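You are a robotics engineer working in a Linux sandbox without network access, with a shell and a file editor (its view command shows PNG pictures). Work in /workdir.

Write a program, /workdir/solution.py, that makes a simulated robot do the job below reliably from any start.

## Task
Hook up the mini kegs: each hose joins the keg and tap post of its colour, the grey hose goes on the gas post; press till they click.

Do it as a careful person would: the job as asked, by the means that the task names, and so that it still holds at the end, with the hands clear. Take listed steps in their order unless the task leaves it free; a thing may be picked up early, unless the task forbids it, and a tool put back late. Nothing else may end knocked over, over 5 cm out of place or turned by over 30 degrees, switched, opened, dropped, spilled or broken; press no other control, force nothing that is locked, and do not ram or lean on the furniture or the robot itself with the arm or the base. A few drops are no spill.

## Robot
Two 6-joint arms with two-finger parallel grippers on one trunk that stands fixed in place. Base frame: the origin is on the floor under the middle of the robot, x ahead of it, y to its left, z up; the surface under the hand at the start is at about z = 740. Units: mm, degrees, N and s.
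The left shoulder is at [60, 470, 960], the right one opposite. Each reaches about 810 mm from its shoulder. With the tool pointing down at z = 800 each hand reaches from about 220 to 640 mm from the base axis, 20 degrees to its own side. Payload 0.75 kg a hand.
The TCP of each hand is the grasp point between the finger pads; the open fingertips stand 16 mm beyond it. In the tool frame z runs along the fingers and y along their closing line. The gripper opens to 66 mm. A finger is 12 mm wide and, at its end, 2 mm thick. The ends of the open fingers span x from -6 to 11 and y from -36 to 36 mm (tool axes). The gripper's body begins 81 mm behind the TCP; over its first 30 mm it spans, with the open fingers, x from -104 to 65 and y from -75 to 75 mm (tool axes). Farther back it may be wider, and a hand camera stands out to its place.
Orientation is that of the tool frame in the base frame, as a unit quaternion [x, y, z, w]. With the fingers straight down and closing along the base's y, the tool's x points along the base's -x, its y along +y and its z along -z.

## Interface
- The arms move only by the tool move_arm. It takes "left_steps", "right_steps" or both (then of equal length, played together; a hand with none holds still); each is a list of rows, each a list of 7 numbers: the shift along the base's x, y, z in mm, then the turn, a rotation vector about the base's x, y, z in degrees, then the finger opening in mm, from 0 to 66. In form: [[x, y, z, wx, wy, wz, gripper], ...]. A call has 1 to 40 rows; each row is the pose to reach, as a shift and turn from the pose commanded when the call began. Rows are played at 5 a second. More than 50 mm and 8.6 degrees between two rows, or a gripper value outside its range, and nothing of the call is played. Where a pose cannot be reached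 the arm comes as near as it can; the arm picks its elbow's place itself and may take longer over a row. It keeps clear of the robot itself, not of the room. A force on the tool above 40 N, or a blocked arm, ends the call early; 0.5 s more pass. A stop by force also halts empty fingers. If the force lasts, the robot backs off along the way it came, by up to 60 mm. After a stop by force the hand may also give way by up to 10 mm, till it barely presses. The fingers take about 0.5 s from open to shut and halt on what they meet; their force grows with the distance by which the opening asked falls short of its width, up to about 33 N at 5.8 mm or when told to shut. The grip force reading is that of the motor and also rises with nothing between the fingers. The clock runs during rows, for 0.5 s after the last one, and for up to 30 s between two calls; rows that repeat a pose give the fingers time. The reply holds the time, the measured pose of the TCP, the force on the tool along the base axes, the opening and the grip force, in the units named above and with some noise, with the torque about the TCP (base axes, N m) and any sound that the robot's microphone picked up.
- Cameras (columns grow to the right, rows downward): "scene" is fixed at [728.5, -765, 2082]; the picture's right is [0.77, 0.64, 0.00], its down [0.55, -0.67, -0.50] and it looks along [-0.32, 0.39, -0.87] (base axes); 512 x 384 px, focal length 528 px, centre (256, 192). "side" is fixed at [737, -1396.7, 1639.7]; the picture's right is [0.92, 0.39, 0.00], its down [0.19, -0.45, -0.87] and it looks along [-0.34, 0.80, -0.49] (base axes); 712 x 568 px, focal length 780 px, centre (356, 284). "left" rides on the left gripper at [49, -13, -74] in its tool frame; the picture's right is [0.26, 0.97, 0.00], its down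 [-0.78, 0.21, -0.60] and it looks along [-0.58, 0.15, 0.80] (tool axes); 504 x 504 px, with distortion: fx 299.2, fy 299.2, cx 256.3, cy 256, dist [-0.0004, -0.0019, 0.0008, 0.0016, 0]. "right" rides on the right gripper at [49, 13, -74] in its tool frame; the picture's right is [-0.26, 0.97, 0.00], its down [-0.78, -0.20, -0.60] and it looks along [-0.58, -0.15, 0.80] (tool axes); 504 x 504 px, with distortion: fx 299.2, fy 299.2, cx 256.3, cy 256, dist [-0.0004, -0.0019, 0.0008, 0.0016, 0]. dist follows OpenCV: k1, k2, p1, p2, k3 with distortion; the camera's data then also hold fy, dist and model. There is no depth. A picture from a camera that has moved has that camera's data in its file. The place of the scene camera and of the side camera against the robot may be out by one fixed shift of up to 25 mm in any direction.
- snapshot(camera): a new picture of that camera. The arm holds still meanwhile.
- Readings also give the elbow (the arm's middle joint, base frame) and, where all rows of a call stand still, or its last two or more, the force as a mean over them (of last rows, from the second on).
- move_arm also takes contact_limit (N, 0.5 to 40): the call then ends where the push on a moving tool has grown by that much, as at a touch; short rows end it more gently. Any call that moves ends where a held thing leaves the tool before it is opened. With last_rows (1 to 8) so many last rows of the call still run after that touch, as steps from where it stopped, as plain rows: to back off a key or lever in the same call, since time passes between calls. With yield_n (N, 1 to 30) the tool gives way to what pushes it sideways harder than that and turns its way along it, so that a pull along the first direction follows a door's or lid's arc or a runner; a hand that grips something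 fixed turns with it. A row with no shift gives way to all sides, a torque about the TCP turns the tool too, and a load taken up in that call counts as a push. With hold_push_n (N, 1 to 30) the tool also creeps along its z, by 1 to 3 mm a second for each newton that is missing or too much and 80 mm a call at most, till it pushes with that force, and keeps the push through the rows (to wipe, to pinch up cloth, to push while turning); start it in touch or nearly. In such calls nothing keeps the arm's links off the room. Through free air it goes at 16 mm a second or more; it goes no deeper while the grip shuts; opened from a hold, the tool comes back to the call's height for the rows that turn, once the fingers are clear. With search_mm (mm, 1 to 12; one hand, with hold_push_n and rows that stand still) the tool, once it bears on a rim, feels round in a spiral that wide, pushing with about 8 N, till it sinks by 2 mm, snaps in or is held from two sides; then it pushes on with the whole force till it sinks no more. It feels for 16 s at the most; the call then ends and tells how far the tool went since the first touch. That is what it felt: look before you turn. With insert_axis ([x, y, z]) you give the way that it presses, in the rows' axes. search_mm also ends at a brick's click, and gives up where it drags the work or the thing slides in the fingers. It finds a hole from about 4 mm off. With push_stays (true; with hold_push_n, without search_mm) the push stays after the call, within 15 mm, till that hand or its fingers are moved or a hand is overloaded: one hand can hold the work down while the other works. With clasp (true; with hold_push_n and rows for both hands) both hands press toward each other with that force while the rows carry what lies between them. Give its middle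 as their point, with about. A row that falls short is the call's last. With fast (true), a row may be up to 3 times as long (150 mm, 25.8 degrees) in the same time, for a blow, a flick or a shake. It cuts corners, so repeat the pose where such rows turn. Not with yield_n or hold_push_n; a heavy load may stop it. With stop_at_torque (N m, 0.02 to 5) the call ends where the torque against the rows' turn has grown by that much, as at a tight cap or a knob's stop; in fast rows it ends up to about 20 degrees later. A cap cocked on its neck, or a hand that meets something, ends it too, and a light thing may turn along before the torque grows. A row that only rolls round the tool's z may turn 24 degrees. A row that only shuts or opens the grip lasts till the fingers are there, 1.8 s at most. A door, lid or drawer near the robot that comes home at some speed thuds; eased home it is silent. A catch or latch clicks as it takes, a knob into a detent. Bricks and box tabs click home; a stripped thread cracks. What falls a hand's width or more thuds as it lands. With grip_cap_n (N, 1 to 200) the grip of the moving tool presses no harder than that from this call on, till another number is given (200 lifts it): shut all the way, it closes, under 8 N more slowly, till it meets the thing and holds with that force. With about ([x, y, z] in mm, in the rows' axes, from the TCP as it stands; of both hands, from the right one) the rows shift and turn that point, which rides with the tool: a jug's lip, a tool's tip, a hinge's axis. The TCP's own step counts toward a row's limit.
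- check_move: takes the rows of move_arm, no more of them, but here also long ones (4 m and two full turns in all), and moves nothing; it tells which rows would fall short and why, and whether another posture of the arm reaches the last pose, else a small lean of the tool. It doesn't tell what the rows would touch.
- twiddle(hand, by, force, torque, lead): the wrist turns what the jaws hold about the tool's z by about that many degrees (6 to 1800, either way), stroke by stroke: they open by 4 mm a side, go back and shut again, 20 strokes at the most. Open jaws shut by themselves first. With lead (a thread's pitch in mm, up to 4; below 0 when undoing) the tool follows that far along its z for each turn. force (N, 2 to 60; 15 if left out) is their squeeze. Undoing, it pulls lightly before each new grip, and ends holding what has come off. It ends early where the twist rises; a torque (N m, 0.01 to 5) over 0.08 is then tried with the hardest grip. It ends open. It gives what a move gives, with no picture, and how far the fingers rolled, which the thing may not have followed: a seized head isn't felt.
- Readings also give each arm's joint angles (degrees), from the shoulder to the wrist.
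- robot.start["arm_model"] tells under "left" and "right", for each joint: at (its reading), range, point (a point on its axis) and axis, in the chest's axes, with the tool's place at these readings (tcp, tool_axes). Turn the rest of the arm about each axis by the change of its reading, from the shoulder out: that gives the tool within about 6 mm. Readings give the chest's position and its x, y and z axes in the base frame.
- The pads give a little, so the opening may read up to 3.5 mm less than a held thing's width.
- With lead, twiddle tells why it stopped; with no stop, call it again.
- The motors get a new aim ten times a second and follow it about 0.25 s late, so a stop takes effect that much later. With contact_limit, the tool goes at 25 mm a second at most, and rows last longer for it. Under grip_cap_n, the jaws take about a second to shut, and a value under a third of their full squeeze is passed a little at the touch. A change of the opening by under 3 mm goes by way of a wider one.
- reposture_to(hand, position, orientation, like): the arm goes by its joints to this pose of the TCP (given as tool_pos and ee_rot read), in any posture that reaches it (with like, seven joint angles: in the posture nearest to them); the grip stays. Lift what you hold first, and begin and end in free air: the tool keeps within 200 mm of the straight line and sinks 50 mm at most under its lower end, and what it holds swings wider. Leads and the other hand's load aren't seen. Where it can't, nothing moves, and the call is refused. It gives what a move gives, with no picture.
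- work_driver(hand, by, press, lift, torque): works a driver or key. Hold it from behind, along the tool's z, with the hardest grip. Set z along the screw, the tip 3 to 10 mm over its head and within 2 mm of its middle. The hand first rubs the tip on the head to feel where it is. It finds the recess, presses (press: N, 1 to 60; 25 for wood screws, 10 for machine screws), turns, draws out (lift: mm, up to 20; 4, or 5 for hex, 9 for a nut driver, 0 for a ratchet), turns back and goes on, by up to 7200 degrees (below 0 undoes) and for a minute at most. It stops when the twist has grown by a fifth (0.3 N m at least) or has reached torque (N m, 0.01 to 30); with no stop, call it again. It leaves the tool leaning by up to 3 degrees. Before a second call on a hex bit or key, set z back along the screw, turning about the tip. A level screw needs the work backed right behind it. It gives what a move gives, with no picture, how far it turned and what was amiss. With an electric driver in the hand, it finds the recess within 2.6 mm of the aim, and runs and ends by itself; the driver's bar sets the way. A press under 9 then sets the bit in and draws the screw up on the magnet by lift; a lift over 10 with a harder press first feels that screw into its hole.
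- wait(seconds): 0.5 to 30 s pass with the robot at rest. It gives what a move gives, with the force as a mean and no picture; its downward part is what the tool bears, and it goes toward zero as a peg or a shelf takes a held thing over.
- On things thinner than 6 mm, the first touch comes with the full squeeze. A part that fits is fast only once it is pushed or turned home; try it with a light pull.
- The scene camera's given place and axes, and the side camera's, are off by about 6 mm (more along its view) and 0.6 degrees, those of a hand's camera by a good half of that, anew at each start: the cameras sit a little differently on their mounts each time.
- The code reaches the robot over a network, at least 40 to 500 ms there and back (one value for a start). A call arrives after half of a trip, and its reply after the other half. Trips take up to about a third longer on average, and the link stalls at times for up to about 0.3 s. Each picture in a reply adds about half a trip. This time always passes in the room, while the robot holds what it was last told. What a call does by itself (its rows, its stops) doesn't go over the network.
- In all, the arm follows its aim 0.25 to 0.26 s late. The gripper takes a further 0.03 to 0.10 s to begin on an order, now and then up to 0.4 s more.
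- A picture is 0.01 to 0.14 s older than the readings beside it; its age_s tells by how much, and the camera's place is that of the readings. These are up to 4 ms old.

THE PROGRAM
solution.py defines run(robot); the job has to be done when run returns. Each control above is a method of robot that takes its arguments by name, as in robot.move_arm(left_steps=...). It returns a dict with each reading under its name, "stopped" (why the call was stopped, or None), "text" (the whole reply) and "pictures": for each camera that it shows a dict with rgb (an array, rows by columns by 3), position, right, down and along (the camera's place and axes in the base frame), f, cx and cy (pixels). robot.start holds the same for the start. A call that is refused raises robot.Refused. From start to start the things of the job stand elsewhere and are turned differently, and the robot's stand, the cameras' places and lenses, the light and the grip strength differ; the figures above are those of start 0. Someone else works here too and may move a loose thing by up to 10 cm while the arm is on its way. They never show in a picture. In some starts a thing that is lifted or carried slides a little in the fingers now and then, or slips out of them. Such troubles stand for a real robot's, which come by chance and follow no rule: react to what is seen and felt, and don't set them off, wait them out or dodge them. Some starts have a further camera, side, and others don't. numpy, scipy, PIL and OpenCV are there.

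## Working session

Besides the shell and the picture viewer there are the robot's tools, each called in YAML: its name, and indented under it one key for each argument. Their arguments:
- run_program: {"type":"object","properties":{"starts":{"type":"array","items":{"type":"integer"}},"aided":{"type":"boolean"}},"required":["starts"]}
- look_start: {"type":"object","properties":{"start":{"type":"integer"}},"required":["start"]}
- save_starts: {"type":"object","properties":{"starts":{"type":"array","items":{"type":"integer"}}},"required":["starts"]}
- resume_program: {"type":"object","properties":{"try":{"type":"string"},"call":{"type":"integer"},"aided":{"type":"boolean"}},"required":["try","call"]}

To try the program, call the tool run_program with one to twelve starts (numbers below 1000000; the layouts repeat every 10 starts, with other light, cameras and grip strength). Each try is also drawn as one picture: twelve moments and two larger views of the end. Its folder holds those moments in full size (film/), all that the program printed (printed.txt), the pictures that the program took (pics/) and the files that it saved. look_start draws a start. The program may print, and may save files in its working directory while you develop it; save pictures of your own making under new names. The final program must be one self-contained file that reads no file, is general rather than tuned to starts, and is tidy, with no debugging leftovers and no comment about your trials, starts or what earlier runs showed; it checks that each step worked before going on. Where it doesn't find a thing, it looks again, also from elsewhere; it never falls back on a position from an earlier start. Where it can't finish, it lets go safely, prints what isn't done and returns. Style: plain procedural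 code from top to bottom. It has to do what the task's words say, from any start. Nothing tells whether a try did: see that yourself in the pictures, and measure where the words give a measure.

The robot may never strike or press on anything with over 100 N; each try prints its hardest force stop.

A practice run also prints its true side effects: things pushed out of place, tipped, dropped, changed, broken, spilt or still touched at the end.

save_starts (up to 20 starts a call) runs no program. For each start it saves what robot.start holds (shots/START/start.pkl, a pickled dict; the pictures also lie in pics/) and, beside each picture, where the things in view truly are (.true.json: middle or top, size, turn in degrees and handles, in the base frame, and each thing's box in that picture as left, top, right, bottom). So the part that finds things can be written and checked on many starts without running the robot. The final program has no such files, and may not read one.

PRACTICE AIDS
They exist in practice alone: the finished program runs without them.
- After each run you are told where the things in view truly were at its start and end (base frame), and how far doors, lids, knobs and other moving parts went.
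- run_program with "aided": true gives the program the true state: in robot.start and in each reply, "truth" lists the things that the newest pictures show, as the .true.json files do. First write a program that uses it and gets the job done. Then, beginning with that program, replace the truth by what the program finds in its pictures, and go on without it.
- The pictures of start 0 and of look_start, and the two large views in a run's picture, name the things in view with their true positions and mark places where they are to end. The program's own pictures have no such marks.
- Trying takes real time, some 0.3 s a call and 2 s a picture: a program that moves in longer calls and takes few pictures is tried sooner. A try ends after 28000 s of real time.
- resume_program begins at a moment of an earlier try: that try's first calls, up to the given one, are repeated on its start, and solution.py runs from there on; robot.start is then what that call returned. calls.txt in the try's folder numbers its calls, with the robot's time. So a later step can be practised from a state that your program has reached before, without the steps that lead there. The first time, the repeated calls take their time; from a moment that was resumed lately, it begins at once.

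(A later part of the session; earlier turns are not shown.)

View /workdir/v/a.png

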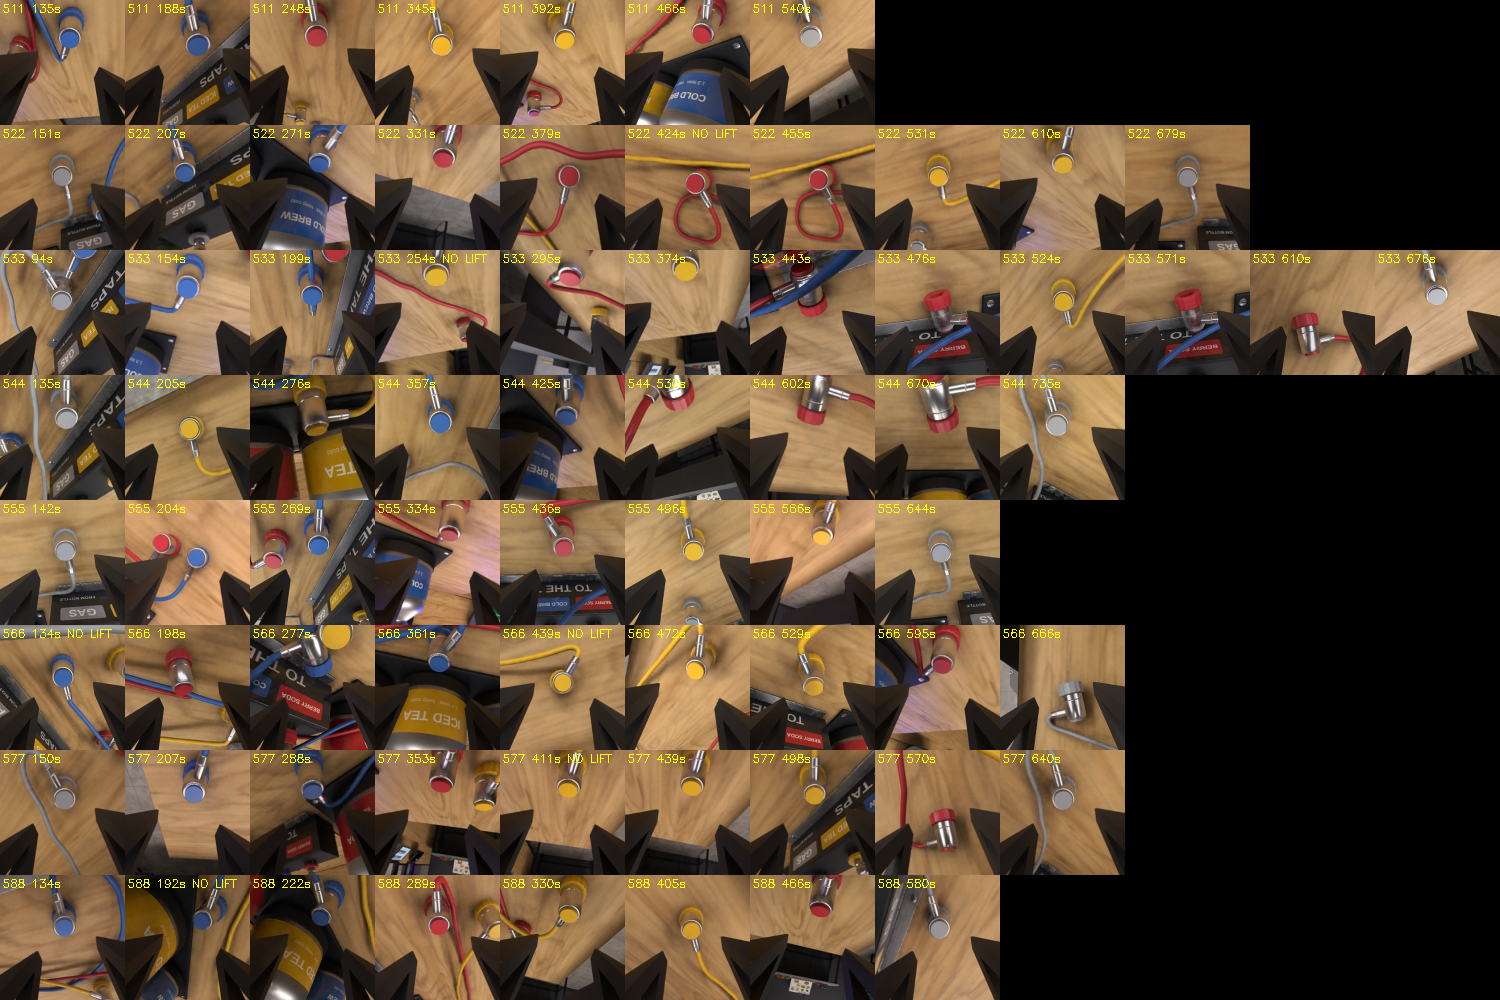

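View /workdir/v/b.png

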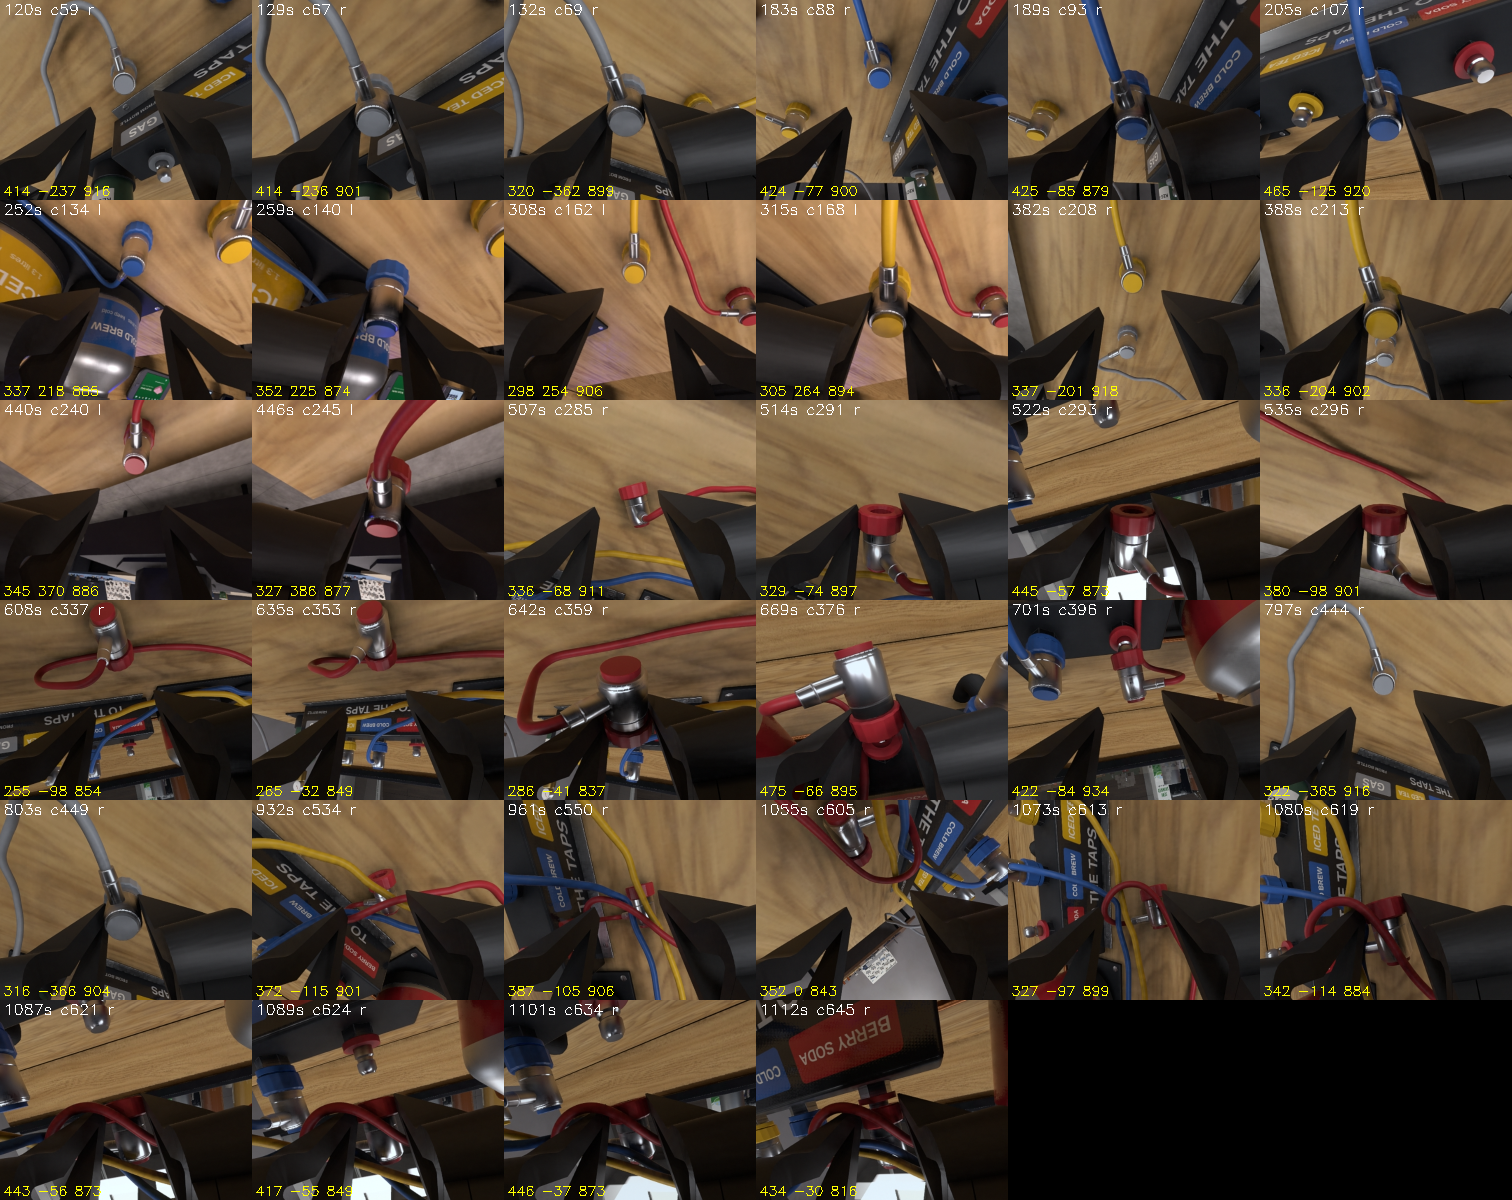

